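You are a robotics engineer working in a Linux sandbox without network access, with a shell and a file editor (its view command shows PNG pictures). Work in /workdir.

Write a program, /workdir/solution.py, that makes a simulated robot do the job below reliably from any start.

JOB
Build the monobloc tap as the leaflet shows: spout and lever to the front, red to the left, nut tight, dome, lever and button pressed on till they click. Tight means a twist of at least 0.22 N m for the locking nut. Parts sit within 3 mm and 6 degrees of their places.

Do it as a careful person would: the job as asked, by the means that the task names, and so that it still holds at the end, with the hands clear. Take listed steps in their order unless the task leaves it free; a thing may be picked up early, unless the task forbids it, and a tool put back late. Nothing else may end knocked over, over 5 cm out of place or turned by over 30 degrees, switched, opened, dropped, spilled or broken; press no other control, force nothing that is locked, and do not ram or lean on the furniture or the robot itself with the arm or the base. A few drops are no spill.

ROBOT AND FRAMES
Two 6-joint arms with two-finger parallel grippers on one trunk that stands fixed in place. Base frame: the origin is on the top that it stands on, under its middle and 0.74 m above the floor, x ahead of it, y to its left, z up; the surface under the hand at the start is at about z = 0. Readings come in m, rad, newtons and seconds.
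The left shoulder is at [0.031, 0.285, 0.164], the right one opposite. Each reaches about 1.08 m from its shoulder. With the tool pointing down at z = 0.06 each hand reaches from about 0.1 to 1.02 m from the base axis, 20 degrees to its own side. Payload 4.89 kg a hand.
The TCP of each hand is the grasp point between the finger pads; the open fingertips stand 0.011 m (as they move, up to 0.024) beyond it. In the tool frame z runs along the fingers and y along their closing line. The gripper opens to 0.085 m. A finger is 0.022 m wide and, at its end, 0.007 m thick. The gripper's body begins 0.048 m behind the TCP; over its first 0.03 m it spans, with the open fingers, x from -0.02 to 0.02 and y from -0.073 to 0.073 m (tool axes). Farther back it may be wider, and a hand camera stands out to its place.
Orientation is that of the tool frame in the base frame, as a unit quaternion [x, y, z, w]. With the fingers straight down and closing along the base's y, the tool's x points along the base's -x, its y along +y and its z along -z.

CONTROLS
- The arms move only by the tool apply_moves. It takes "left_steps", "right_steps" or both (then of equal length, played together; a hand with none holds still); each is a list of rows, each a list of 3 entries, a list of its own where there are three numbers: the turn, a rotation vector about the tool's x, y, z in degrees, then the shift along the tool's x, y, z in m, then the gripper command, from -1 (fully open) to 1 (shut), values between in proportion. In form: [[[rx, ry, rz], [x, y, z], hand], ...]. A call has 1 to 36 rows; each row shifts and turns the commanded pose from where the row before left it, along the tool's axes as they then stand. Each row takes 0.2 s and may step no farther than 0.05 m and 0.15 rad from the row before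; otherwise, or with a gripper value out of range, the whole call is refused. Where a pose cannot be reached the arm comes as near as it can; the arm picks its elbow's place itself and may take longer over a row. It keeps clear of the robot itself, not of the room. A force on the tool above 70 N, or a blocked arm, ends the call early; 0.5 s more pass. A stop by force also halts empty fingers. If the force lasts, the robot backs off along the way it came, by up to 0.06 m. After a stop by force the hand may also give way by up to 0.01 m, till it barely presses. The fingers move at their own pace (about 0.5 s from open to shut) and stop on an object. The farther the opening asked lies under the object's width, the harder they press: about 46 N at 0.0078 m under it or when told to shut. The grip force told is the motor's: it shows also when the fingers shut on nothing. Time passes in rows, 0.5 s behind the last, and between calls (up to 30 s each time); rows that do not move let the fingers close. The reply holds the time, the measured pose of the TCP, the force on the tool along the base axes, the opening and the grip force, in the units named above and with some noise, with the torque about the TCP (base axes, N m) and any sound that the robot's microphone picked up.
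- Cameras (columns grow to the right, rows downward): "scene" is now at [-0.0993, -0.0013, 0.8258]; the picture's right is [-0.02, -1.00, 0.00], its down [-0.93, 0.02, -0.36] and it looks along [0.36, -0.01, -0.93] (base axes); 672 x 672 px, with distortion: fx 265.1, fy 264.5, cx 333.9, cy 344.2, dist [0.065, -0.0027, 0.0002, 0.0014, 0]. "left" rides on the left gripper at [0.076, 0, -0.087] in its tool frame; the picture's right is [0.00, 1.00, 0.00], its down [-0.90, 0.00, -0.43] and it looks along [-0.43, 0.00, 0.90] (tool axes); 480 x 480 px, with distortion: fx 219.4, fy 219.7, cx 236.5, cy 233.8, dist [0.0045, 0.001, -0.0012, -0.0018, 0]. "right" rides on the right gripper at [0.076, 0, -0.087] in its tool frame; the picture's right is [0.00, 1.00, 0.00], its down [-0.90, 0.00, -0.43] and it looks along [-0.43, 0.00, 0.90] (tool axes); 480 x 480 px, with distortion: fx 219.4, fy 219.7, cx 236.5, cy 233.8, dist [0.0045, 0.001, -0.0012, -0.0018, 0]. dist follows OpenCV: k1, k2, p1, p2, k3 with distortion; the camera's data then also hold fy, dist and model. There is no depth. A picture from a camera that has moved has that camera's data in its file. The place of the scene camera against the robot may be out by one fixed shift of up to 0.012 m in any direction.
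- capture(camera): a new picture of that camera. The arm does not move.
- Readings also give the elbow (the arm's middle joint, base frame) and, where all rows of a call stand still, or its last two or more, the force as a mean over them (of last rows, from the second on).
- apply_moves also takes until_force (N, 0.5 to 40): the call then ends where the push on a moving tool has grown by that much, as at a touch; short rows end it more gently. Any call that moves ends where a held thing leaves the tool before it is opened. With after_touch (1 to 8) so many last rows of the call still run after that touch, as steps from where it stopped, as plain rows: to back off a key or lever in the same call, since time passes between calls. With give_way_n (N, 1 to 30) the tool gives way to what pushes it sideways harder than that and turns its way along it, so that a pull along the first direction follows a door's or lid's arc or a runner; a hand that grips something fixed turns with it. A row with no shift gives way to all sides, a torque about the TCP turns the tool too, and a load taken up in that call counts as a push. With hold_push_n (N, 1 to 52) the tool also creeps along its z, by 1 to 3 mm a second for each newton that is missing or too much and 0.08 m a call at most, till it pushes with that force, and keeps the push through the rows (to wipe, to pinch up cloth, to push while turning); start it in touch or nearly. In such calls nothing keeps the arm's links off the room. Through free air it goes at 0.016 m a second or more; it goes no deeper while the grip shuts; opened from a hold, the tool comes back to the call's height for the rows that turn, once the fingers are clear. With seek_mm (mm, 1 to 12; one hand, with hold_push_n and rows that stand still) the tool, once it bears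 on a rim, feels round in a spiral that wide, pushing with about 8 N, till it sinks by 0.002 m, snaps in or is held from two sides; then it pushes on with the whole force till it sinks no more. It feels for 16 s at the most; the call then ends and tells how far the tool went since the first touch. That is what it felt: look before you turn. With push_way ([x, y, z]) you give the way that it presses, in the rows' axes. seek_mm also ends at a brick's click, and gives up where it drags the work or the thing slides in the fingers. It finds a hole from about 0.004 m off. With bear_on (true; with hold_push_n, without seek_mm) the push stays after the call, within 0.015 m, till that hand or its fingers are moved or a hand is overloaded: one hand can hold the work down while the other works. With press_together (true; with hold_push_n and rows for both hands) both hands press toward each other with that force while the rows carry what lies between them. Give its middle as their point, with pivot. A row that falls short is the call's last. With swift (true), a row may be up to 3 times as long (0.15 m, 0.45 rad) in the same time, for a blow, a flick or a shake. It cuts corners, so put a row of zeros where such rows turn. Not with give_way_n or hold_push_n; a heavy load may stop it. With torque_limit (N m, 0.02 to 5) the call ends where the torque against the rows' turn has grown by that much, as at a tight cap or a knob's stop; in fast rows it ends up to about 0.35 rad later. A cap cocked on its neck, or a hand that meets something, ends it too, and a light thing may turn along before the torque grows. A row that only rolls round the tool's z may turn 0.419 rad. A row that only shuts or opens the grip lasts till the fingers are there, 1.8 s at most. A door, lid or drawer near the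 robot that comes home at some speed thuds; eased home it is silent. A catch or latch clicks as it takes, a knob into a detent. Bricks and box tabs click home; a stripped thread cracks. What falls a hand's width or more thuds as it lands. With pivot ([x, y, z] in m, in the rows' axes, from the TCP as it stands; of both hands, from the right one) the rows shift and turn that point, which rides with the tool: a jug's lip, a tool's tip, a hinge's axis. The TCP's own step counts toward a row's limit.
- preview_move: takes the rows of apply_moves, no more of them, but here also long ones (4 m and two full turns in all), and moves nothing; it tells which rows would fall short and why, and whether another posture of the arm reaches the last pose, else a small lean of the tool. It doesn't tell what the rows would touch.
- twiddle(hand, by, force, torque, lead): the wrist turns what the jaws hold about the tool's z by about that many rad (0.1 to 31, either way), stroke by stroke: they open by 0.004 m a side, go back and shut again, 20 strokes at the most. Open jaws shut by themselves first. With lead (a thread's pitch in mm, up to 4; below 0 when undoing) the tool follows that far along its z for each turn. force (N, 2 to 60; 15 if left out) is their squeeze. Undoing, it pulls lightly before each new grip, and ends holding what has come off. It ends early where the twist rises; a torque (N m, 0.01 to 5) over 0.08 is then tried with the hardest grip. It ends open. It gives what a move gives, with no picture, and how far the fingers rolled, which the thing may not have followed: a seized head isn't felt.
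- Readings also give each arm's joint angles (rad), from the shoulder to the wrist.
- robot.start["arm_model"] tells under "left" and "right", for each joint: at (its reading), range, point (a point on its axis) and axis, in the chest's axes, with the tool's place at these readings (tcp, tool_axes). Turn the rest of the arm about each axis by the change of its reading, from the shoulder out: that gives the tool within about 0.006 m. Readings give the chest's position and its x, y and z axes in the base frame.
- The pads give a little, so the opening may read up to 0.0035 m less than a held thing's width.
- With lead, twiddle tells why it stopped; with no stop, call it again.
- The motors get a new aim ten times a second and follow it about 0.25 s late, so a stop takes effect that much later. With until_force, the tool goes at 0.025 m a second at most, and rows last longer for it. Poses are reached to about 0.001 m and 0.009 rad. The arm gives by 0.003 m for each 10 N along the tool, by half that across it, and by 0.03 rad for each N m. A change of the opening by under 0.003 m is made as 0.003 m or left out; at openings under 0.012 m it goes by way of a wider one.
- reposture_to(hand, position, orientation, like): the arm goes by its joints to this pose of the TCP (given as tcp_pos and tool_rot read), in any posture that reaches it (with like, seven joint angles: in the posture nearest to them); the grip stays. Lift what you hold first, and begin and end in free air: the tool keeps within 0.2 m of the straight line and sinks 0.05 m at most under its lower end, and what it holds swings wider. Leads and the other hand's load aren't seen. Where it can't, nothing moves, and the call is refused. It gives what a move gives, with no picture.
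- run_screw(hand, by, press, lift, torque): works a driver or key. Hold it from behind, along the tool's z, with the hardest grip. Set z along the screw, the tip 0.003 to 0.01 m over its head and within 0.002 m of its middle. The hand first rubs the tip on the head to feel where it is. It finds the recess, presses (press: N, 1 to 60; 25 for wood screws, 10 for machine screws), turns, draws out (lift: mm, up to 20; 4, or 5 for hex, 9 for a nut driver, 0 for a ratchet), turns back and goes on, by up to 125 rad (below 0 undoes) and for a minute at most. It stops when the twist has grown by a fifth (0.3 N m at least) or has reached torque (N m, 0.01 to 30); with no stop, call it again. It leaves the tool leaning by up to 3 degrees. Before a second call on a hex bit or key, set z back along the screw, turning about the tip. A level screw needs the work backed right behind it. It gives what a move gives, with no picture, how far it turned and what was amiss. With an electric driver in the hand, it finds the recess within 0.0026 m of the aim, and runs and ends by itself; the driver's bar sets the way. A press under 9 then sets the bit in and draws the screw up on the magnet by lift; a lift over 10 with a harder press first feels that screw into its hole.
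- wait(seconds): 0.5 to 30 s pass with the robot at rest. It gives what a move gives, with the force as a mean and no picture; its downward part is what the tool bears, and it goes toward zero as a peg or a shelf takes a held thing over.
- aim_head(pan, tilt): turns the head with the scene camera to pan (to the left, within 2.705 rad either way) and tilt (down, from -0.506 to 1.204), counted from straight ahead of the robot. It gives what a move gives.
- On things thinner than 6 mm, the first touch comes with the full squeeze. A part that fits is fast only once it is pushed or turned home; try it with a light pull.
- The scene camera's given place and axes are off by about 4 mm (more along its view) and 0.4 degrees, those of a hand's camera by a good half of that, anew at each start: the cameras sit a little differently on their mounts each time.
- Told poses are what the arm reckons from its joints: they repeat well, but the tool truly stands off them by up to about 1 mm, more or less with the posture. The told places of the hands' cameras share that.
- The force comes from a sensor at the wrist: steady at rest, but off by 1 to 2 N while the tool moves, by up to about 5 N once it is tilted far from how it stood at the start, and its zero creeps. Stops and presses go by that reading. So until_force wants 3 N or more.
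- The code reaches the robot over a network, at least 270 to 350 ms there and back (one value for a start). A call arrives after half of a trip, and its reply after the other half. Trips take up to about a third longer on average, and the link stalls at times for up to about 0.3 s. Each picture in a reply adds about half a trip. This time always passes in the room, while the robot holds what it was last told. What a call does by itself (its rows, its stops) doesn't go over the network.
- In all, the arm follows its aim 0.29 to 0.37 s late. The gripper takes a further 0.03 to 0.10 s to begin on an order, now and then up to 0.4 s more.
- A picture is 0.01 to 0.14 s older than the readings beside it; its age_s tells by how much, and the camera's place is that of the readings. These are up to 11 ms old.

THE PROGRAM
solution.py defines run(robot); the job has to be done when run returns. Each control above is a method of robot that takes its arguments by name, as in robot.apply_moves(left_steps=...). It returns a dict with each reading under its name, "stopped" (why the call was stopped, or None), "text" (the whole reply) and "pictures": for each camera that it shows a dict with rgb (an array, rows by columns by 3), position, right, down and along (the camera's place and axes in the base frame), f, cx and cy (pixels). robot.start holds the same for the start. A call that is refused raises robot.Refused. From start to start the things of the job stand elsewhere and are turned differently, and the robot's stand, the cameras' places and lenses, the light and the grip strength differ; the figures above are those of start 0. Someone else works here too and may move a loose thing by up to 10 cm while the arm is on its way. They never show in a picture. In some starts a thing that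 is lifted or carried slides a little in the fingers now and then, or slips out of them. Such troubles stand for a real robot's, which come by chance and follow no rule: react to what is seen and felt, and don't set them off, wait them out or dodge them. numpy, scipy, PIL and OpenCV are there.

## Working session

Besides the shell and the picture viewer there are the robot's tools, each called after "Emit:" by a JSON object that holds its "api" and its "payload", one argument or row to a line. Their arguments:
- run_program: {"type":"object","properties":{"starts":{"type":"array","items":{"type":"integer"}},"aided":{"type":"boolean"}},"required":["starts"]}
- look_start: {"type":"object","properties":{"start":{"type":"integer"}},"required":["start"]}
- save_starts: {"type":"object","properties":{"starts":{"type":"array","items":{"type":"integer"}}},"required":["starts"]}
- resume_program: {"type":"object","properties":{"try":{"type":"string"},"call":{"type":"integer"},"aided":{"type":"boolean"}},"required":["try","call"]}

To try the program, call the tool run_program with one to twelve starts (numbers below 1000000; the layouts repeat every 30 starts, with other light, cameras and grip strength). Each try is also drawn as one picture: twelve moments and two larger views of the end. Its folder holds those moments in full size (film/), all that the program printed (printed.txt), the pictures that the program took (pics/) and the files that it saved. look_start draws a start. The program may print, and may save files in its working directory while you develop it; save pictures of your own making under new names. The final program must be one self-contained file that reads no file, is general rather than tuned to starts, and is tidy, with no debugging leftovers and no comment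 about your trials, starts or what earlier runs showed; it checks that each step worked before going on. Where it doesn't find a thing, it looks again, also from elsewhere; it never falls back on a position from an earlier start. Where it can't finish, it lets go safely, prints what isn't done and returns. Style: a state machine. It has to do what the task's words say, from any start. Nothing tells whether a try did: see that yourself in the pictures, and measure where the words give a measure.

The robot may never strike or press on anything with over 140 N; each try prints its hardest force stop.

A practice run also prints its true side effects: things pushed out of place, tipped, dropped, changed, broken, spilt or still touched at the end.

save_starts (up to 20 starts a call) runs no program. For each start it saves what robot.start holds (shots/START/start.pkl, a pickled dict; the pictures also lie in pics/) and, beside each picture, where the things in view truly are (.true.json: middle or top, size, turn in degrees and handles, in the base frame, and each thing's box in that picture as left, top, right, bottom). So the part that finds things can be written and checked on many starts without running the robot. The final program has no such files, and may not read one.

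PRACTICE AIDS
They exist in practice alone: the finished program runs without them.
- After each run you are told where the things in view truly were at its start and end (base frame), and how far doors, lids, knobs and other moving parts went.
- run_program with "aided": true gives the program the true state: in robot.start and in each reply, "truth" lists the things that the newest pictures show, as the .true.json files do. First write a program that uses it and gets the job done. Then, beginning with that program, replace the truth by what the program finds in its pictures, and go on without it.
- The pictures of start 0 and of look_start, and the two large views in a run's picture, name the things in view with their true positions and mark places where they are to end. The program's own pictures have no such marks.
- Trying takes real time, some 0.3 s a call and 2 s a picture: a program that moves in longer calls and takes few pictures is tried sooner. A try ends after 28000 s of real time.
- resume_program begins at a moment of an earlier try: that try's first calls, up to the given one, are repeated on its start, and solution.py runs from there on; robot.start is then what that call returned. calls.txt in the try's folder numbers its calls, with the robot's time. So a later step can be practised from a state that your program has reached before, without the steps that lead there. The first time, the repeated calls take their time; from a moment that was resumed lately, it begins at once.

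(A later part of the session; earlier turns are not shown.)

```bash
cd /workdir && cat src/40_parts.py src/50_hand.py
```

```text
# ---------------------------------------------------------------- the parts and how they are held

EVERY_WAY = tuple(range(0, 360, 15))
BLOCK_TOP = 38 * MM
BODY_TOP = 131 * MM
REST_TOP = 8.5 * MM
HALF_WIDTH = 0.585


@dataclass
class Hold:
    """A stretch of a part for the pads to close on, in millimetres and degrees in the part's frame.

    The fingertips may reach by depth beyond its middle, and the pads may close at any of the turns about its axis.
    """
    middle: tuple
    width: float
    depth: float
    turns: tuple = EVERY_WAY
    axis_pitch: float = 0

    @property
    def opening(self):
        return min(self.width * MM + 14 * MM, FULL_OPENING)

    def tip_height(self, poses):
        """The height of the fingertips' lowest corner at some tool poses."""
        x, y, z = np.moveaxis(poses[..., 2, :3], -1, 0)
        return (poses[..., 2, 3] + z * tip_reach(self.width * MM)
                - np.abs(x) * PAD_HALF_WIDTH - np.abs(y) * (self.opening / 2 + 4 * MM))

    def grasps(self, leans=(0,), sideways=(0,), depths=None):
        """Tool poses in the part's frame, and how far each is from the best grip."""
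        turns, leans, sideways, depths = combinations(self.turns, leans, sideways, depths or (self.depth,))
        offsets = np.column_stack([sideways * MM, 0 * depths, depths * MM - tip_reach(self.width * MM)])
        place = frame(origin=np.array(self.middle) * MM) @ turn(Y, self.axis_pitch * DEG)
        poses = place @ turn(UP, turns * DEG) @ turn(Y, leans * DEG) @ HAND_DOWN @ frame(origin=offsets)
        return poses, np.abs(sideways) / 15 + 0.5 * (1 - depths / self.depth)


@dataclass(eq=False)
class Part:
    """A part of the tap. Heights are those of its origin over the bench.

    It goes down the tap without force as far as snug and ends at seat. It is fitted by the first of its holds.
    The fingertips, at press_opening, feel and press a face that lies crown over its origin. It is set down
    in the last of its stances, and may fall into any of its odd stances.
    """
    name: str
    shape: Shape
    snug: float
    seat: float
    holds: list
    stances: list
    odd_stances: list = field(default_factory=list)
    keyed: bool = False
    screws: bool = False
    clicks: bool = False
    crown: float = None
    press_opening: float = 0.0

    @property
    def slides_on(self):
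        """Whether it is let go at snug to drop the rest of the way."""
        return self.snug > self.seat + 0.02

    @property
    def rests(self):
        """The tilts at which it may be let go: those from which it rights itself, and lying on its side."""
        steady = np.arctan2(self.shape.high[1], self.shape.middle[2]) - 20 * DEG
        return [*np.linspace(0, steady, int(steady / (15 * DEG)) + 1), 90 * DEG]

    def tap_stances(self, top):
        """How it may come to lie on the tap, which is built up to a height."""
        yaws = self.stances[0].yaws
        return [lying(self.shape, floor=self.seat if self.slides_on else self.snug, yaws=yaws, level=False),
                lying(self.shape, floor=top, yaws=yaws, level=False), lying(self.shape, pitch=20, floor=top - 0.012)]


def standing(shape, yaws):
    return [lying(shape, yaws=yaws)]


def tumbled(shape, yaws, pitches, leanings=()):
    """The stances of a round part that has fallen: on a fixture, tipped over, or leaning on something."""
    return [lying(shape, floor=BLOCK_TOP, yaws=yaws), lying(shape, floor=REST_TOP, yaws=yaws),
            *(lying(shape, pitch=pitch, yaws=360 if pitch % 180 else yaws) for pitch in pitches),
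            *(lying(shape, pitch=pitch, propped=True) for pitch in leanings)]


def bearing_ring(name, snug, seat):
    return Part(name, BEARING_RING, snug, seat, [Hold((0, 0, 6), 50.8, 5)],
                standing(BEARING_RING, 0), tumbled(BEARING_RING, 0, [90], [15, 45, 70]))


PARTS = [
    Part('base ring', BASE_RING, 0.080, 0.038, [Hold((0, 0, 6), 56.8, 5)],
         standing(BASE_RING, 0), tumbled(BASE_RING, 0, [90], [15, 45, 70])),
    bearing_ring('lower bearing ring', 0.077, 0.048),
    Part('spout', SPOUT, 0.056, 0.056, [Hold((-55, 0, 38), 20.8, 13, (0, 180)), Hold((-60, 0, 40), 20.8, 10, axis_pitch=-66)],
         [lying(SPOUT, floor=REST_TOP, level=False), lying(SPOUT, pitch=-19)],
         [lying(SPOUT, roll=90, pitch=0), lying(SPOUT, roll=-90, pitch=0)], keyed=True),
    bearing_ring('upper bearing ring', 0.106, 0.106),
    Part('cartridge', CARTRIDGE, 0.0998, 0.0998, [Hold((0, 0, 58), 8.8, 8, (0, 90, 180, 270)), Hold((0, 0, 24), 34.8, 10)],
         standing(CARTRIDGE, 360), tumbled(CARTRIDGE, 360, [90]), keyed=True, crown=0.066),
    Part('locking nut', NUT, 0.1255, 0.121, [Hold((0, 0, 21), 31.5, 5, tuple(range(30, 360, 60))), Hold((0, 0, 9), 46.6, 8)],
         standing(NUT, 60), tumbled(NUT, 60, [90, 124, 180], [20]), screws=True, crown=0.026, press_opening=0.018),
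    Part('dome', DOME, 0.116, 0.1145, [Hold((0, 0, 15), 52.7, 7)],
         standing(DOME, 0), tumbled(DOME, 0, [90, 180], [20]), clicks=True, crown=0.035, press_opening=0.033),
    Part('lever', LEVER, 0.1515, 0.150, [Hold((0, 0, 15), 39.5, 7, (0, 180)), Hold((0, 0, 15), 39.5, 7)],
         standing(LEVER, 360), [lying(LEVER, pitch=-24), lying(LEVER, pitch=176), lying(LEVER, roll=90), lying(LEVER, roll=-90)],
         keyed=True, clicks=True, crown=0.025, press_opening=0.016),
    Part('button', BUTTON, 0.177, 0.1755, [Hold((0, 0, 6.5), 18, 5)],
         standing(BUTTON, 360), tumbled(BUTTON, 360, [90, 180]), keyed=True, clicks=True, crown=0.009),
]

SWIVEL_HOLD = Hold((-125, 0, 69), 20.8, 9, (0, 180))
FOUND, SURE = 0.26, 0.4


class Bench:
    """What is known to stand and lie on the bench."""

    def __init__(self):
        self.fixtures, self.built, self.loose, self.ruled_out = [], [], [], []

    def __iter__(self):
        return iter(self.fixtures + self.built + self.loose)

    def besides(self, thing):
        return [other for other in self if other is not thing]

    @property
    def spout(self):
        """The spout, once it is on the tap."""
        return next((thing for thing in self.built if thing.shape is SPOUT), None)

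    @property
    def printed(self):
        """The things that bear pictures of parts."""
        return [thing for thing in self.fixtures if thing.shape in (LEAFLET, CARTON)]

    @property
    def tap_top(self):
        return max([BODY_TOP] + [thing.skin[:, 2].max() for thing in self.built if thing.shape is not SPOUT])

    def on_axis(self, thing, within):
        """Whether a thing's origin lies within some distance of the tap's axis."""
        return np.linalg.norm((thing.pose - self.fixtures[0].pose)[:2, 3]) < within

    def find_fixtures(self, views):
        """Looks for the things that stay where they are, and returns the block with the tap's body, if it shows."""
        overheads = [Overhead(view) for view in views]
        self.fixtures = []
        for shape, yaws, share in ((BLOCK, 60, 0.55), (LEAFLET, 50, 0.1), (CARTON, 50, 0.1), (REST, 360, 0.55)):
            found = search(shape, standing(shape, yaws), views, overheads, self.fixtures, 12, share)
            self.fixtures += [thing for thing in found[:1] if thing.merit > 0.25]
        return next((thing for thing in self.fixtures if thing.shape is BLOCK), None)

    def plausible(self, thing):
        """Whether a thing lies on this bench, and not just where the fingers have found nothing."""
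        return abs(thing.middle[1] - self.fixtures[0].middle[1]) < HALF_WIDTH and not any(
            other.shape is thing.shape and np.linalg.norm(other.middle - thing.middle) < 4 * MM
            and other.pose[:3, 2] @ thing.pose[:3, 2] > 0.98 for other in self.ruled_out)

    def hunt(self, part, views, known):
        """Candidates for a part that has fallen among some known things and may lie in any way."""
        solid = self.fixtures + self.built
        views = [view.without(self.printed + known) for view in views]
        props, found = cKDTree(np.vstack([thing.skin for thing in solid + known])), []
        overheads = [Overhead(view) for view in views]
        for stance in part.tap_stances(self.tap_top):
            things = search(part.shape, [stance], views, overheads, solid, tries=4, share=0.3)
            found += [thing for thing in things if self.on_axis(thing, 0.02)]
        views = [view.without(self.built) for view in views]
        overheads = [Overhead(view) for view in views]
        for stance in part.stances + part.odd_stances:
            things = search(part.shape, [stance], views, overheads, solid, tries=5, share=0.45)
            found += [thing for thing in things if not stance.propped or props.query(thing.skin)[0].min() < 4 * MM]
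        return found

    def scan(self, views, parts, fallen=None):
        """Brings the places of some loose parts up to date; one of them may have fallen."""
        tracked = []
        for thing in self.loose:
            others = self.besides(thing)
            useful = [view for view in views
                      if np.linalg.norm(thing.middle - view.eye) < 0.4 and share_in_view(thing, view, others) > 0.55]
            tracked.append(turned_best(refit(thing, useful, others), useful, others) if useful else thing)

        wanted, fresh, overheads = [part.shape for part in parts], [], []
        for part in {part.shape: part for part in parts}.values():
            if sum(thing.shape is part.shape and thing.merit > SURE for thing in tracked) < wanted.count(part.shape):
                overheads = overheads or [Overhead(view.without(self.printed)) for view in views]
                fresh += search(part.shape, part.stances, views, overheads, self.fixtures + self.built)
        if fallen:
            known = [thing for thing in tracked if thing.shape is not fallen.shape and thing.merit > FOUND]
            fresh += self.hunt(fallen, views, known)

        def rank(thing):
            followed = thing in tracked and not (fallen and thing.shape is fallen.shape)
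            return thing.merit + thing.shape.radius + 0.1 * followed + 0.05 * thing.level + 0.03 * (tilt(thing.pose) < 0.1)

        self.loose, free = [], [view.without([]) for view in views]
        for thing in sorted(filter(self.plausible, tracked + fresh), key=rank, reverse=True):
            shares = [(share_in_view(thing, whole), share_in_view(thing, rest)) for whole, rest in zip(views, free)]
            taken = any(whole > 0.3 for whole, _ in shares) and all(rest < 0.6 * whole or whole <= 0.3 for whole, rest in shares)
            near = any(np.linalg.norm(thing.middle - other.middle) < 0.015 for other in self.loose)
            if thing.merit > FOUND and thing.shape in wanted and not taken and not near:
                wanted.remove(thing.shape)
                self.loose.append(thing)
                free = [view.without([thing]) for view in free]


# ---------------------------------------------------------------- moving a hand

TRAVEL_MARGINS = (0.018, 0.005)


class Trouble(Exception):
    """A step went wrong and has to be taken anew."""


class Lost(Trouble):
    """The part has gone astray, and may have fallen."""


class Hand:
    """One arm with its gripper and camera; it keeps clear of the things that are known on the bench."""

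    def __init__(self, robot, name, bench):
        self.robot, self.name, self.bench = robot, name, bench
        self.side = 1 if name == 'left' else -1
        self.easy_yaw = -self.side * 35 * DEG
        self.other = self.tap = self.load = None
        self.mount = np.eye(4)
        self.opening, self.load_width = FULL_OPENING, 0.0
        self.sounds = ''
        self.read(robot.start)
        self.aim = self.rest = self.pose

    def read(self, reply):
        def reading(key):
            return np.array(reply[f'{self.name}_{key}'], float)

        self.pose = frame(Rotation.from_quat(reading('tool_rot')).as_matrix(), reading('tcp_pos'))
        self.force, self.width = reading('force'), float(reading('gripper_width'))
        self.stop = reply.get('stopped') or ''
        self.sounds += str(reply.get('heard') or '')

    @property
    def heard_click(self):
        return 'snap' in self.sounds or 'click' in self.sounds

    def body_gaps(self, posture, opening):
        """Room to spare between this arm and the robot itself; negative where a pose is out of reach."""
        points, radii = hand_balls(opening)
        hand, wrist, arm = (posture.place(points), radii), posture.link_balls(6, 8), posture.link_balls(3, 5)
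        other = Posture(-self.side, self.other.rest)
        points, radii = hand_balls(FULL_OPENING)
        tool = np.stack([other.place(points)] * 2, axis=2)
        fixed = (np.concatenate([MAST[0], other.links, tool[:, radii > 0.012]], axis=1),
                 np.concatenate([MAST[1], Posture.RADII + 0.015, radii[radii > 0.012] + 0.03]))
        gaps = [capsule_gaps(*hand, posture.links[:, :6], Posture.RADII[:6]),
                capsule_gaps(*wrist, posture.links[:, :4], Posture.RADII[:4] + 0.01),
                capsule_gaps(*hand, *fixed), capsule_gaps(*wrist, *fixed) - 0.01, capsule_gaps(*arm, *fixed) - 0.01]
        return np.where(posture.reachable, np.hstack(gaps).min(axis=1) - SELF_MARGIN, -1)

    def bench_gaps(self, posture, opening, load=None, things=None, floor=0.0):
        """How far the arm and its load stay from the things on the bench, as far as they stand above a floor."""
        points, radii = hand_balls(opening)
        if load:
            skin = carry(load.pose, load.shape.skin[::len(load.shape.skin) // 120 + 1])
            points, radii = np.vstack([points, skin]), np.concatenate([radii, np.zeros(len(skin))])
        links, link_radii = posture.link_balls(4, 8)
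        centres = np.concatenate([posture.place(points), links], axis=1)
        radii = np.concatenate([radii, link_radii + 0.01])
        skin = np.vstack([np.empty((0, 3)), *(thing.skin for thing in (self.bench if things is None else things))])
        nearest = cKDTree(skin[skin[:, 2] > floor + 2 * MM]).query(centres, distance_upper_bound=0.11)[0]
        return np.minimum((centres[..., 2] - radii)[:, radii > 0.01].min(axis=1) - floor, (nearest - radii).min(axis=1))

    def rows(self, path):
        path = np.concatenate([[self.aim], path])
        turns = rotation_between(path[:-1], path[1:]) / DEG
        shifts = (inverse(path[:-1]) @ path[1:])[:, :3, 3]
        command = float(np.clip(1 - 2 * self.opening / FULL_OPENING, -1, 1))
        return [[rotation.tolist(), offset.tolist(), command] for rotation, offset in zip(turns, shifts)]

    def allowed(self, path):
        """Whether the robot can follow a path; where it passes near itself, the robot is asked."""
        spare = self.body_gaps(Posture(self.side, path), self.width).min()
        if spare < -0.01 or spare > 0.02:
            return spare > 0
        rows = self.rows(path[np.unique(np.linspace(0, len(path) - 1, 36).astype(int))])
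        return f'{self.name} hand would fall short' not in self.robot.preview_move(**{f'{self.name}_steps': rows})

    def follow(self, path, **options):
        """Moves through the poses of a path, a row for each; True if a force that was asked for ended it."""
        for first in range(0, len(path), 36):
            piece, before = np.array(path[first:first + 36]), self.aim
            self.read(self.robot.apply_moves(**{f'{self.name}_steps': self.rows(piece)}, **options))
            self.aim = piece[-1]
            if self.load and ('left the tool' in self.stop or self.width < self.load_width - 4 * MM):
                self.aim, self.load = self.pose, None
                raise Lost('it slipped out of the fingers')
            if 'left the tool' in self.stop:
                self.aim = self.pose
                return self.follow(path[first + distance(piece, self.pose).argmin():], **options)
            if 'as was asked' in self.stop and 'until_force' in options:
                way = unit(piece[-1, :3, 3] - before[:3, 3])
                self.aim = moved(before, way * dot(way, self.pose[:3, 3] - before[:3, 3]))
                return True
            if self.stop or 'hold_push_n' in options or distance(self.aim, self.pose) > 0.02:
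                self.aim = self.pose
            if self.stop and not options:
                raise Trouble(f'the {self.name} arm was stopped: {self.stop}')
        return False

    def slide(self, offset, stride=0.025, **options):
        """Moves straight by an offset along the base axes."""
        rows = int(np.linalg.norm(offset) / stride) + 1
        return self.follow(moved(self.aim, np.arange(1, rows + 1)[:, None] / rows * offset), **options)

    def feel(self, offset, force):
        """Moves slowly by an offset; True if it met that force on the way."""
        return self.slide(offset, 0.005 if np.linalg.norm(offset) > 0.02 else 0.002, until_force=force)

    def grip(self, opening):
        self.opening = min(opening, FULL_OPENING)
        self.follow([self.aim] * 2)

    def route(self, goal):
        """The lowest path to a pose that keeps clear of everything, or None."""
        ends = Posture(self.side, np.array([self.aim, goal]))
        end_gaps, lowest = self.bench_gaps(ends, self.width, self.load), min(self.aim[2, 3], goal[2, 3])
        heights = np.arange(lowest, max(lowest + 0.01, 0.46), 0.04)
        for wanted, height, arc in itertools.product(TRAVEL_MARGINS, heights, (False, True)):
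            margins = np.minimum(end_gaps - 3 * MM, wanted)
            corners = [self.aim, *(moved(end, UP * max(height - end[2, 3], 0)) for end in ends.poses), goal]
            legs = [Posture(self.side, glide(self.side, a, b, 0.015, arc)) for a, b in zip(corners, corners[1:])]
            if all(leg.reachable.all() and self.bench_gaps(leg, self.width, self.load).min() >= margin
                   for leg, margin in zip(legs, (margins[0], margins.min(), margins[1]))):
                legs = [glide(self.side, a, b, 0.025 if self.load else 0.045, arc)
                        for a, b in zip(corners, corners[1:]) if not np.allclose(a, b)] or [goal[None]]
                path = np.concatenate([np.concatenate([leg, leg[-1:]]) for leg in legs])[:-1]
                if self.allowed(path):
                    return path
        return None

    def go(self, goal):
        path = self.route(goal)
        if path is None:
            raise Trouble(f'the {self.name} arm has no free way')
        self.follow(path)
        self.aim = frame(self.aim[:3, :3], self.pose[:3, 3])

    def settle(self, goal, tolerance=0.7 * MM):
        """Takes out what is left between the measured pose and a goal."""
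        for gain in (1.0, 0.6, 0.5):
            offset, rotation = goal[:3, 3] - self.pose[:3, 3], rotation_between(self.pose, goal)
            if np.linalg.norm(offset) < tolerance and np.linalg.norm(rotation) < 0.012:
                return
            gain *= 0.6 if np.linalg.norm(offset) < 2 * MM else 1.0
            self.follow(glide(self.side, self.aim, moved(self.aim @ turn(rotation, gain), gain * offset), 0.02))

    def park(self):
        self.rest = moved(HAND_DOWN, [0.36, self.side * 0.56, 0.36])
        if distance(self.aim, self.rest) > 0.01:
            self.opening = FULL_OPENING
            self.go(self.rest)

    def look(self):
        return View(self.robot.capture(camera=self.name)['pictures'][self.name], self.mount, self.width)
```

```bash
cd /workdir && cat src/55_plan.py
```

```text
# ---------------------------------------------------------------- choosing a grasp

LOOK_HEIGHT = 0.11


@dataclass
class Plan:
    """How to take a part: grasp is the tool's pose in its frame, and spin its yaw on the tap.

    Without a spin the part can't go to the tap from this grasp, and is first set down where it can.
    """
    hand: Hand
    hold: Hold
    grasp: np.ndarray
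    spin: float = None


def room_beside(thing, spout):
    """How far a thing lies from under the spout's pipe."""
    pipe_line = carry(spout.pose, np.outer(np.linspace(0.04, 0.17, 27), -X))
    return cKDTree(thing.skin[:, :2]).query(pipe_line[:, :2])[0].min() - 0.01


def taking_costs(hand, hold, thing, picks, others):
    """How awkward it is to come down to some tool poses round a thing; infinite where it can't be done."""
    floor = thing.skin[:, 2].min()
    way = Posture(hand.side, np.concatenate([moved(picks, UP * height) for height in (0, 0.02, 0.05, LOOK_HEIGHT)]))
    end = Posture(hand.side, picks)
    body, room, own = (gaps.reshape(4, -1).min(axis=0) for gaps in (
        hand.body_gaps(way, hold.opening), hand.bench_gaps(way, hold.opening, things=others, floor=floor),
        hand.bench_gaps(way, hold.opening, things=[thing], floor=floor)))
    closing = hand.bench_gaps(end, (hold.width + 7) * MM, things=[thing], floor=floor)
    possible = (body > 0) & (room > 3 * MM) & (own > 3 * MM) & (closing > MM) & (hold.tip_height(picks) > floor + 0.3 * MM)
    eyes = way.place(CAMERA[None, :3, 3])[:, 0]
    blind = np.any([other.hides(thing.middle, eyes) for other in others], axis=0).reshape(4, -1).mean(axis=0)
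    costs = (2 * ramp(room, 0.015, 0) + ramp(body, 0.03, 0) + 0.1 * np.abs(end.roll) + blind
             + np.linalg.norm(picks[:, :3, 3] - SHOULDER * [1, hand.side, 1], axis=1))
    return np.where(possible, costs, np.inf)


def fitting_plans(hand, part, thing, others):
    """(cost, plan) for the grasps that can take a part straight to the tap."""
    hold = part.holds[0]
    grasps = hold.grasps()[0]
    yaws = heading(grasps @ HAND_DOWN)
    spins = 0 * yaws if part.keyed else hand.easy_yaw - yaws
    picks = thing.pose @ grasps
    costs = taking_costs(hand, hold, thing, picks, others) + np.where(picks[:, 2, 2] < -0.6, 0, np.inf)
    beside = [other for other in others if other.shape is not BLOCK and other not in hand.bench.built]
    for height in (part.snug, 0.21):
        posture = Posture(hand.side, moved(hand.tap, UP * height) @ turn(UP, spins) @ grasps)
        free = (hand.body_gaps(posture, hold.opening) > 0) & (hand.bench_gaps(posture, hold.opening, things=beside) > 0.008)
        costs = np.where(free, costs, np.inf)
    axis_behind_fingers = inverse(grasps)[:, 0, 3] < -0.02
    costs = costs + 0.3 * np.abs(wrap(yaws + spins - hand.easy_yaw)) + 4 * axis_behind_fingers
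    return [(cost, Plan(hand, hold, grasp, spin)) for cost, grasp, spin in zip(costs, grasps, spins) if cost < np.inf]


def righted(part, hold, grasps, rest):
    """Tool poses that stand a held part over the origin, tipped by rest at the most, and how far it has to drop there."""
    up = part.stances[-1].pose[2, :3] @ grasps[:, :3, :3]
    angles = np.maximum(np.arccos(np.clip(-up[:, 2], -1, 1)) - rest, 0)
    tools = HAND_DOWN @ frame(Rotation.from_rotvec(unit(np.cross(UP, up) + 1e-6 * Y) * angles[:, None]).as_matrix())
    held = tools @ inverse(grasps)
    bottom = (held[:, 2, :3] @ part.shape.spots.T).min(axis=1) + held[:, 2, 3]
    lowest = np.minimum(bottom, hold.tip_height(tools) - MM)
    middle = held[:, :2, :3] @ part.shape.middle + held[:, :2, 3]
    return moved(tools, -np.column_stack([middle, lowest])), bottom - lowest


def set_down_pose(hand, part, hold, grasp, rest, near, without=None):
    """A tool pose that sets a held part down on a free spot near a place, where it can well be taken anew; or None."""
    others = hand.bench.besides(without)
    spots = np.column_stack(combinations(np.arange(0.16, 0.53, 0.03), np.arange(-0.45, 0.46, 0.03), [0.0]))
    room = cKDTree(np.vstack([other.skin for other in others]) * [1, 1, 0]).query(spots)[0] - min(part.shape.radius, 0.05)
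    handy = np.hypot(spots[:, 0] - SHOULDER[0], SHOULDER[1] - np.abs(spots[:, 1])) > 0.31
    costs = np.linalg.norm(spots - near, axis=1) + 0.5 * ramp(room, 0.09 if rest else 0.06, 0.02)
    spots = spots[np.argsort(np.where(handy & (room > 0.02), costs, np.inf))[:50:2]]
    spot, yaw = combinations(range(len(spots)), np.arange(-180, 180, 30) * DEG)
    poses = moved(turn(UP, yaw) @ righted(part, hold, grasp[None], rest)[0], spots[spot])
    load, free = Thing(part.shape, inverse(grasp)), True
    for height in (0, 0.05):
        posture = Posture(hand.side, moved(poses, UP * height))
        free = free & (hand.body_gaps(posture, hold.opening) > 0.005) & (
            hand.bench_gaps(posture, hold.opening, load, others) > 0.008)
    costs = 0.1 * spot + 0.3 * np.abs(posture.roll - Posture(hand.side, hand.aim).roll)
    for pose in poses[free][np.argsort(costs[free])][:30]:
        stood = Thing(part.shape, pose @ load.pose)
        if rest or any(cost < 4 for taker in (hand, hand.other) for cost, _ in fitting_plans(taker, part, stood, others)):
            return pose
    return None


def moving_plans(hand, part, thing, rest):
    """(cost, plan) for the grasps from which a part can be set down elsewhere, tipped by rest at the most."""
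    plans, floor = [], thing.skin[:, 2].min()
    for hold in part.holds:
        grasps, costs = hold.grasps(range(-180, 180, 10), (0, -4, 4, -7.5, 7.5), (hold.depth, hold.depth / 2 + 1, 3))
        picks = thing.pose @ grasps
        keep = (picks[:, 2, 2] < -0.4) & (hold.tip_height(picks) > floor + 0.3 * MM) & Posture(hand.side, picks).reachable
        if keep.any():
            grasps, costs, picks = grasps[keep], costs[keep], picks[keep]
            places, drops = righted(part, hold, grasps, rest)
            clear = hand.bench_gaps(Posture(hand.side, moved(places, [0.5, 0, 0])), hold.opening, things=[]) > 0.008
            costs = costs + 1.5 * ((np.pi - tilt(picks)) ** 2 + (np.pi - tilt(places)) ** 2) + 200 * drops
            usable = np.flatnonzero(clear & (drops < 5 * MM) & (hand.body_gaps(Posture(hand.side, picks), hold.opening) > 0))
            best = usable[np.argsort(costs[usable])[:200]]
            if len(best):
                costs = costs[best] + taking_costs(hand, hold, thing, picks[best], hand.bench.besides(thing))
                plans += [(cost, Plan(hand, hold, grasp)) for cost, grasp in zip(costs, grasps[best]) if cost < np.inf]
    return plans


def choose_plan(hands, part, thing):
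    """The best way to take a part, or None."""
    def first_possible(plans, rest=None):
        for _, plan in sorted(plans, key=lambda entry: entry[0])[:12]:
            if rest is not None and set_down_pose(plan.hand, part, plan.hold, plan.grasp, rest, thing.middle, thing) is None:
                continue
            if plan.hand.route(moved(thing.pose @ plan.grasp, UP * LOOK_HEIGHT)) is not None:
                return plan
        return None

    plan = first_possible([entry for hand in hands for entry in fitting_plans(hand, part, thing, hand.bench.besides(thing))])
    for rest in part.rests:
        if plan is None and rest < max(tilt(thing.pose) - 25 * DEG, DEG):
            plan = first_possible([entry for hand in hands for entry in moving_plans(hand, part, thing, rest)], rest)
    return plan


def look_pose(hand, place, range_, unlike=None):
    """A tool pose from which the hand's camera sees a place from above, by a ray unlike a given one; or None."""
    yaw, pitch, off_centre = combinations(*(np.array(angles) * DEG for angles in (
        range(-150, 181, 30), (0, 12, 25, -12), (0, 12, 25))))
    tools = turn(UP, yaw) @ turn(Y, pitch) @ HAND_DOWN
    rays = (tools @ turn(Y, off_centre - 25 * DEG))[:, :3, 2]
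    tools = moved(tools, place - range_ * rays - tools[:, :3, :3] @ CAMERA[:3, 3])
    posture = Posture(hand.side, tools)
    eyes = (tools @ CAMERA)[:, :3, 3]
    free = ((hand.body_gaps(posture, FULL_OPENING) > 0) & (hand.bench_gaps(posture, FULL_OPENING) > 0.025)
            & (tools[:, 2, 3] > 0.13) & (rays[:, 2] < -0.8))
    costs = 0.3 * np.abs(posture.roll - Posture(hand.side, hand.aim).roll) + np.abs(pitch) + off_centre / 2
    if unlike is not None:
        costs = costs + 20 * np.maximum(rays @ unlike - 0.8, 0)
    for best in np.flatnonzero(free)[np.argsort(costs[free])][:10]:
        if not any(thing.hides(eyes[best], place[None])[0] for thing in hand.bench.fixtures) and hand.route(tools[best]) is not None:
            return tools[best]
    return None
```

```bash
cd /workdir && cat src/60_job.py
```

```text
# ---------------------------------------------------------------- the job

SURVEY_SPOTS = ((0.47, 0.24), (0.26, 0.19))
BLOCK_LEEWAY = np.array([10 * MM, 10 * MM, 0, 0, 0, 5 * DEG])
MOUNT_LEEWAY = np.array([2 * MM] * 3 + [0.25 * DEG] * 3)
TROUBLES_A_PART = 8
STEPS_A_PART = 70
NUT_TORQUE = 0.32
PUSHES = (25, 38, 52)


class Job:
    """A state machine: each state is a method that does one step and returns the state to go on with."""

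    def __init__(self, robot):
        self.robot, self.bench = robot, Bench()
        left, right = self.hands = [Hand(robot, name, self.bench) for name in ('left', 'right')]
        left.other, right.other = right, left
        self.hand = left
        self.todo = list(PARTS)
        self.plan = self.placed = None
        self.last_seen, self.doubted = np.array([0.3, 0.0, 0.0]), np.zeros(3)
        self.fallen = False
        self.troubles = self.steps = 0
        self.survey_views = []

    def run(self):
        state = self.survey
        while state and self.troubles < TROUBLES_A_PART and self.steps < STEPS_A_PART:
            self.steps += 1
            try:
                state = state()
            except (Trouble, self.robot.Refused) as trouble:
                print(f'{self.part.name if self.todo else "last check"}: {trouble}')
                self.troubles += 1
                if isinstance(trouble, Lost):
                    self.last_seen, self.fallen = self.hand.pose[:3, 3], True
                state = self.recover
        if state:
            self.give_up()

    # ---- helpers

    @property
    def part(self):
        return self.todo[0]

    @property
    def target(self):
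        """Where the part at hand is believed to lie, or None."""
        return min((thing for thing in self.bench.loose if thing.shape is self.part.shape),
                   key=lambda thing: np.linalg.norm(thing.middle - self.last_seen), default=None)

    @property
    def height(self):
        """The height of the held part's origin."""
        return (self.hand.pose @ self.hand.load.pose)[2, 3]

    @property
    def viewing_height(self):
        """The height of the tool from which the part is looked at on the tap."""
        return max(self.bench.tap_top, self.part.snug + min(self.part.shape.high[2], 0.07)) + 0.05

    def tool_at(self, height):
        """The tool pose that holds the part on the tap's axis at a height."""
        return moved(self.hand.tap, UP * height) @ turn(UP, self.plan.spin) @ inverse(self.hand.load.pose)

    def sits_on_tap(self, thing):
        """Whether the part at hand has gone down the tap as far as it does by itself."""
        return self.bench.on_axis(thing, 5 * MM) and tilt(thing.pose) < 8 * DEG and thing.pose[2, 3] < self.part.snug + 8 * MM

    def use(self, hand):
        """Makes a hand the working one, with the other out of its way."""
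        if hand is not self.hand:
            self.hand.park()
            self.hand = hand
        return hand

    def scan(self, views):
        self.bench.scan(views, self.todo, self.part if self.fallen else None)

    def look_at(self, place, range_, unlike=None):
        """A picture of a place by the hand that suits it best, or None."""
        for hand in sorted(self.hands, key=lambda hand: -hand.side * place[1] - 0.15 * (hand is self.hand)):
            pose = look_pose(hand, place, range_, unlike)
            if pose is not None:
                self.use(hand).opening = FULL_OPENING
                hand.go(pose)
                return hand.look()
        return None

    def look_at_spout(self):
        """Looks which way the fitted spout points, and returns its yaw on the tap."""
        spout = self.bench.spout
        view = self.look_at(spout.middle + 0.04 * UP, 0.24)
        if view is None:
            raise Trouble("the spout can't be seen")
        seat = moved(self.hand.tap, UP * spout.pose[2, 3])
        others = self.bench.besides(spout)
        seen = likeliest(SPOUT, seat @ turn(UP, np.arange(-100, 101, 2) * DEG), [view], others)
        seen = refit(seen, [view], others)
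        self.note('spout', view, seen)
        if seen.merit < FOUND:
            raise Trouble("the spout doesn't show on the tap")
        yaw = heading(inverse(seat) @ seen.pose)
        spout.pose = seat @ turn(UP, yaw)
        return yaw

    def swivel(self, start, goal):
        """Takes the fitted spout by its pipe and turns it from one yaw to another."""
        spout, grasps = self.bench.spout, SWIVEL_HOLD.grasps()[0]
        yaws, ways = np.linspace(start, goal, int(abs(goal - start) / (3 * DEG)) + 2), []
        for hand, grasp in itertools.product(self.hands, grasps):
            path = moved(hand.tap, UP * spout.pose[2, 3]) @ turn(UP, yaws) @ grasp
            posture = Posture(hand.side, path)
            clear = hand.bench_gaps(posture, SWIVEL_HOLD.opening, things=self.bench.besides(spout))
            if hand.body_gaps(posture, SWIVEL_HOLD.opening).min() > 0 and clear.min() > 5 * MM and np.ptp(posture.roll) < np.pi:
                ways.append((taking_costs(hand, SWIVEL_HOLD, spout, path[:1], self.bench.besides(spout))[0] - 0.5 * (hand is self.hand), hand, path))
        cost, hand, path = min(ways, key=lambda way: way[0], default=(np.inf, None, None))
        if cost == np.inf:
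            raise Trouble('no hand can swivel the spout')
        self.use(hand).opening = SWIVEL_HOLD.opening
        hand.go(moved(path[0], UP * 0.05))
        hand.settle(moved(path[0], UP * 0.05), MM)
        if hand.feel(-UP * 0.05, 7):
            raise Trouble('the fingers met something beside the spout')
        hand.grip((SWIVEL_HOLD.width - 4) * MM)
        hand.follow(hand.aim @ inverse(path[0]) @ path[1:], until_force=25)
        hand.grip(SWIVEL_HOLD.opening)
        spout.pose = spout.pose @ turn(UP, goal - start)
        hand.slide(UP * 0.08)

    def miss(self, thing, why):
        """Gives up a belief about where the part lies."""
        self.bench.loose.remove(thing)
        self.bench.ruled_out.append(thing)
        raise Lost(why)

    def let_go(self):
        self.hand.load = None
        self.hand.grip(self.plan.hold.opening)

    def inspect_load(self):
        """Looks how the part sits in the fingers; True if it has slid."""
        hand = self.hand
        view, tool = hand.look(), hand.pose
        held = Thing(hand.load.shape, tool @ hand.load.pose)

        def change(thing):
            return thing.middle - held.middle, np.linalg.norm(rotation_between(held.pose, thing.pose))

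        def worth(thing):
            offset, angle = change(thing)
            return thing.merit - 2 * np.linalg.norm(offset) - 0.08 * angle

        near = fit(held, [view], IN_FINGERS, reach=3, axes=tool[:3, :3])
        pads = tool @ shift(z=tip_reach(hand.width) - self.plan.hold.depth * MM)
        seen = max([replace(near, merit=score(near, [view])), *search_in_hand(held, view, pads)], key=worth)
        offset, angle = change(seen)
        across = np.linalg.norm(np.cross(offset, unit(held.middle - view.eye)))
        slid = seen.merit > FOUND and (across > 1.6 * MM or np.linalg.norm(offset) > 4 * MM or angle > 3.5 * DEG)
        self.note('inspect', view, held, seen, slid)
        if slid:
            hand.load = Thing(held.shape, inverse(tool) @ seen.pose)
        return slid

    def note(self, *a):
        pass

    # ---- states: getting to know the bench

    def survey(self):
        """Looks over the bench with both hands and finds the things that stand on it."""
        for hand in self.hands:
            hand.park()
        self.survey_views = []
        for hand in self.hands:
            self.use(hand)
            for x, y in SURVEY_SPOTS:
                hand.go(moved(HAND_DOWN, [x + 0.015 * self.troubles, hand.side * (y - 0.04 * self.troubles), 0.31]))
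                self.survey_views.append((hand, hand.look()))
        if self.bench.find_fixtures([view for _, view in self.survey_views]) is None:
            raise Trouble("the tap's body doesn't show")
        return self.calibrate

    def calibrate(self):
        """Views the tap's body from three sides with each hand, to fix its place and the camera's seat on that hand."""
        for hand in self.hands[::-1]:
            self.use(hand)
            block, views = self.bench.fixtures[0], []
            for yaw in hand.easy_yaw + np.array([-80, 80, 0]) * hand.side * DEG:
                hand.go(moved(turn(UP, yaw) @ HAND_DOWN, block.pose[:3, 3] + 0.2 * UP))
                views.append(hand.look())
            for reach in (8, 4, 2):
                block = fit(block, views, BLOCK_LEEWAY, reach=reach, mount_leeway=MOUNT_LEEWAY)
            self.note('calibrated', block, edge_score(block, views))
            if edge_score(block, views) < 0.45:
                raise Trouble("the tap's body isn't seen clearly")
            hand.mount, hand.tap = inverse(views[0].told) @ views[0].pose, block.pose
            self.bench.fixtures[0] = block
        for hand, view in self.survey_views:
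            view.pose = view.told @ hand.mount
        self.scan([view for _, view in self.survey_views])
        self.troubles = 0
        return self.approach

    def locate(self):
        """Looks for the part, beginning where it was last seen, and makes sure of it from two sides."""
        spots = np.column_stack(combinations((0.14, 0.32, 0.5), (-0.48, -0.24, 0, 0.24, 0.48), [0.0]))
        spots = sorted(spots, key=lambda spot: np.linalg.norm(spot - self.last_seen))
        for spot in (self.last_seen * [1, 1, 0], *spots):
            view = self.look_at(spot, 0.32 + 0.01 * self.troubles)
            if view:
                self.scan([view])
            if self.target:
                place = self.target.middle
                first = self.look_at(place, 0.25) or view
                second = first and self.look_at(place, 0.25, unit(place - first.eye))
                self.scan([view for view in (first, second) if view])
                if self.target and self.target.merit > FOUND + 0.03:
                    self.fallen = False
                    return self.adopt if self.sits_on_tap(self.target) else self.approach
                self.bench.loose = [thing for thing in self.bench.loose if thing is not self.target]
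        self.fallen, self.bench.ruled_out = True, []
        raise Trouble("it doesn't show anywhere")

    # ---- states: handling a part

    def approach(self):
        """Brings a hand over the part and looks whether it still lies there."""
        if not self.target:
            return self.locate
        self.last_seen = self.target.middle
        if self.bench.spout and self.last_seen[2] < 0.1 and room_beside(self.target, self.bench.spout) < 0.03:
            return self.uncover
        plan = self.plan = choose_plan(self.hands, self.part, self.target)
        if plan is None:
            self.bench.loose.remove(self.target)
            raise Trouble('no hand can take it where it lies')
        pick = self.target.pose @ plan.grasp
        self.use(plan.hand).opening = plan.hold.opening
        self.hand.go(moved(pick, UP * LOOK_HEIGHT))
        self.scan([self.hand.look()])
        if not self.target:
            return self.locate
        now = self.target.pose @ plan.grasp
        if distance(pick, now) > 0.006 or np.linalg.norm(rotation_between(pick, now)) > 12 * DEG:
            return self.approach
        if taking_costs(self.hand, plan.hold, self.target, now[None], self.bench.besides(self.target))[0] == np.inf:
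            return self.approach
        return self.take

    def uncover(self):
        """Swivels the fitted spout away from over the part."""
        start = self.look_at_spout()
        seat = self.bench.spout.pose @ turn(UP, -start)

        def worth(yaw):
            spout = Thing(SPOUT, seat @ turn(UP, yaw))
            return (10 * min(room_beside(self.target, spout), 0.07) - 0.01 * abs(yaw)
                    + sum(min(room_beside(thing, spout), 0.04) for thing in self.bench.loose))

        self.swivel(start, max(np.arange(-75, 76, 15) * DEG, key=worth))
        return self.approach

    def take(self):
        """Comes down round the part, looks once more, grips it and lifts it."""
        hand, plan, before = self.hand, self.plan, self.target
        others = self.bench.besides(before)
        hand.settle(moved(before.pose @ plan.grasp, UP * LOOK_HEIGHT), 2 * MM)
        if hand.feel(-UP * (LOOK_HEIGHT - MM), 7):
            self.miss(before, 'the fingers met something on the way down')
        view = hand.look()
        thing = refit(before, [view], others, reach=6)
        self.note('take', before, thing, view)
        if edge_score(thing, [view], others) < 0.27 or np.linalg.norm(thing.middle - before.middle) > 6 * MM:
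            if share_in_view(before, view, others) > 0.4 and np.linalg.norm(before.middle - self.doubted) > 4 * MM:
                self.doubted = before.middle
                hand.slide(UP * LOOK_HEIGHT)
                return self.approach
            thing = before
        pick = thing.pose @ plan.grasp
        hand.settle(pick)
        hand.grip(max(plan.hold.width - 9, 0) * MM)
        if abs(hand.width / MM - plan.hold.width + 1) > 3:
            hand.grip(plan.hold.opening)
            self.miss(before, "the fingers didn't close on it")
        off_centre = (inverse(hand.pose) @ pick)[:3, 3] * [1, 0, 1]
        hand.load, hand.load_width = Thing(thing.shape, moved(inverse(plan.grasp), off_centre)), hand.width
        self.bench.loose.remove(before)
        hand.slide(UP * (0.02 + self.bench.on_axis(thing, 0.02) * max(self.bench.tap_top - self.height, 0)), 0.01)
        return self.set_down if plan.spin is None else self.bring

    def set_down(self):
        """Sets the part down on a free spot, as upright as the hand can, to take it anew from there."""
        hand = self.hand
        for _ in range(3):
            for rest in (*self.part.rests, 135 * DEG, np.pi):
                pose = set_down_pose(hand, self.part, self.plan.hold, inverse(hand.load.pose), rest, hand.pose[:3, 3] * [1, 1, 0])
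                if pose is not None and hand.route(moved(pose, UP * 0.02)) is not None:
                    break
            else:
                raise Trouble('there is no free spot for it')
            hand.go(moved(pose, UP * 0.02))
            if not self.inspect_load():
                break
        hand.feel(-UP * 0.022, 4)
        self.last_seen, self.fallen = carry(hand.pose, hand.load.middle), rest > 0
        self.let_go()
        hand.slide(UP * LOOK_HEIGHT)
        self.scan([hand.look()])
        return self.locate if self.fallen else self.approach

    def bring(self):
        """Carries the part over the tap and lines it up with the axis, as it now sits in the fingers."""
        hand, hover = self.hand, self.bench.tap_top + 0.02
        for _ in range(3):
            if np.pi - tilt(self.tool_at(hover)) > 15 * DEG:
                return self.set_down
            hand.go(self.tool_at(hover))
            if not self.inspect_load():
                break
        hand.settle(self.tool_at(hover))
        hand.sounds = ''
        return self.insert

    def insert(self):
        """Lowers the part onto the tap, feeling for the way where it meets a rim, and lets it go."""
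        hand, part = self.hand, self.part
        touched = hand.feel(UP * (part.snug - (0 if part.slides_on else 5 * MM) - self.height), 5)
        self.note('felt', touched, self.height)
        if touched and self.height > part.snug + 2 * MM:
            hand.follow([hand.aim] * 3, hold_push_n=8, seek_mm=5, push_way=(-hand.pose[2, :3]).tolist())
            self.note('sought', self.height)
        if self.height > part.snug + (0.03 if part.slides_on else 7 * MM):
            hand.slide(UP * (self.bench.tap_top + 0.02 - self.height))
            self.troubles += 1
            return self.bring if self.troubles % 3 else self.set_down
        self.placed = Thing(part.shape, hand.pose @ hand.load.pose)
        self.let_go()
        hand.slide(UP * (self.viewing_height - hand.pose[2, 3]))
        return self.examine

    def adopt(self):
        """Brings a hand over a part that has dropped onto the tap by itself."""
        self.placed = self.target
        self.bench.loose.remove(self.placed)
        self.hand.go(moved(self.hand.tap, UP * self.viewing_height) @ turn(UP, self.hand.easy_yaw) @ HAND_DOWN)
        self.hand.sounds = ''
        return self.examine

    def examine(self):
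        """Looks whether the part has gone down the tap and faces the right way."""
        hand, part = self.hand, self.part
        hand.grip(FULL_OPENING)
        views, solid = [hand.look()], self.bench.fixtures + self.bench.built
        upright = hand.tap @ turn(UP, heading(inverse(hand.tap) @ self.placed.pose))
        heights = np.arange(part.seat, self.bench.tap_top + 2 * MM, 1.5 * MM)
        seen = likeliest(part.shape, moved(upright, np.outer(heights, UP)), views, solid)
        seen = self.placed = turned_best(refit(seen, views, solid), views, solid)
        self.note('examine', views[0], seen, seen.pose[2, 3])
        if seen.merit < FOUND:
            raise Lost("it doesn't show on the tap")
        askew = part.keyed and part.shape is not SPOUT and abs(heading(inverse(hand.tap) @ seen.pose)) > 3.5 * DEG
        if askew or not self.sits_on_tap(seen):
            return self.take_off
        return self.screw if part.screws else self.press if part.crown else self.next_part

    def take_off(self):
        """Counts a part that sits wrongly on the tap as loose again."""
        print(f'{self.part.name}: it sits wrongly and is taken off again')
        self.troubles += 1
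        self.bench.loose.append(self.placed)
        self.last_seen = self.placed.middle
        return self.approach

    def twiddle(self, by, **options):
        """Turns the nut between the fingers; True if it came tight."""
        hand = self.hand
        hand.read(self.robot.twiddle(hand=hand.name, by=by, force=25, lead=np.copysign(1.5, by), **options))
        hand.aim = hand.pose
        self.note('twiddled', hand.stop)
        return 'torque asked' in hand.stop

    def screw(self):
        """Takes the nut by its flats and turns it down till it is tight."""
        hand, part, hold = self.hand, self.part, self.part.holds[0]
        grasps = moved(hand.tap, UP * part.snug) @ turn(UP, heading(inverse(hand.tap) @ self.placed.pose)) @ hold.grasps()[0]
        pose = grasps[np.linalg.norm(rotation_between(hand.pose, grasps), axis=1).argmin()]
        hand.opening = hold.opening
        hand.settle(moved(pose, UP * 0.03), 2 * MM)
        if hand.feel(-UP * 0.03, 7):
            raise Lost('the fingers met something on the way down')
        hand.settle(pose)
        tight = any(self.twiddle(24, torque=NUT_TORQUE) for _ in range(3))
        hand.grip(hold.opening)
        hand.slide(UP * 0.035)
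        return self.press if tight else self.take_off

    def press(self):
        """Feels with the fingertips how deep the part sits, and presses it home if it is one that clicks."""
        hand, part = self.hand, self.part
        upright = hand.tap @ turn(UP, heading(inverse(hand.tap) @ hand.pose @ HAND_DOWN)) @ HAND_DOWN
        reach = part.crown + tip_reach(part.press_opening)
        hand.grip(part.press_opening)
        hand.settle(moved(upright, UP * (part.snug + 0.012 + reach)))
        touched = hand.feel(UP * (part.seat + reach - 5 * MM - hand.pose[2, 3]), 5)
        proud = hand.pose[2, 3] - reach - part.seat
        self.note('touched', touched, proud)
        for push in PUSHES:
            if part.clicks and touched and proud < 5 * MM and not hand.heard_click:
                hand.follow([hand.aim] * 8, hold_push_n=push)
                self.note('pressed', push, hand.pose[2, 3] - reach - part.seat, hand.sounds)
        hand.slide(UP * 0.04)
        if not touched:
            raise Lost("it isn't on the tap")
        home = hand.heard_click if part.clicks else proud < 2 * MM
        return self.next_part if home else self.take_off

    def next_part(self):
        seat = moved(self.hand.tap, UP * self.part.seat)
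        self.bench.built.append(Thing(self.part.shape, seat @ turn(UP, heading(inverse(seat) @ self.placed.pose))))
        self.todo.pop(0)
        self.troubles = self.steps = 0
        self.fallen, self.bench.ruled_out = False, []
        return self.approach if self.todo else self.align

    def align(self):
        """Turns the spout to the front, unless it points there."""
        yaw = self.look_at_spout()
        if abs(yaw) < 1.5 * DEG:
            return self.finish
        self.swivel(yaw, 0)
        self.troubles += 1
        return self.align

    # ---- states: ending and getting out of trouble

    def recover(self):
        """Gets the hand clear after a trouble and takes the step up again."""
        hand = self.hand
        if not all(hand.tap is not None for hand in self.hands):
            return self.survey
        hand.slide(UP * max(0.24 - hand.pose[2, 3], 0.001))
        return self.set_down if hand.load else self.locate if self.todo else self.align

    def finish(self):
        self.hand.park()
        print('The tap is built.')

    def give_up(self):
        """Sets down what is held, gets the hand clear and tells what is left."""
        for step in (self.recover, self.set_down, self.hand.park):
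            with contextlib.suppress(Trouble, self.robot.Refused):
                if self.hand.load or step != self.set_down:
                    step()
        print('Not done: ' + (', '.join(part.name for part in self.todo) or 'turning the spout to the front'))


def run(robot):
    Job(robot).run()
```

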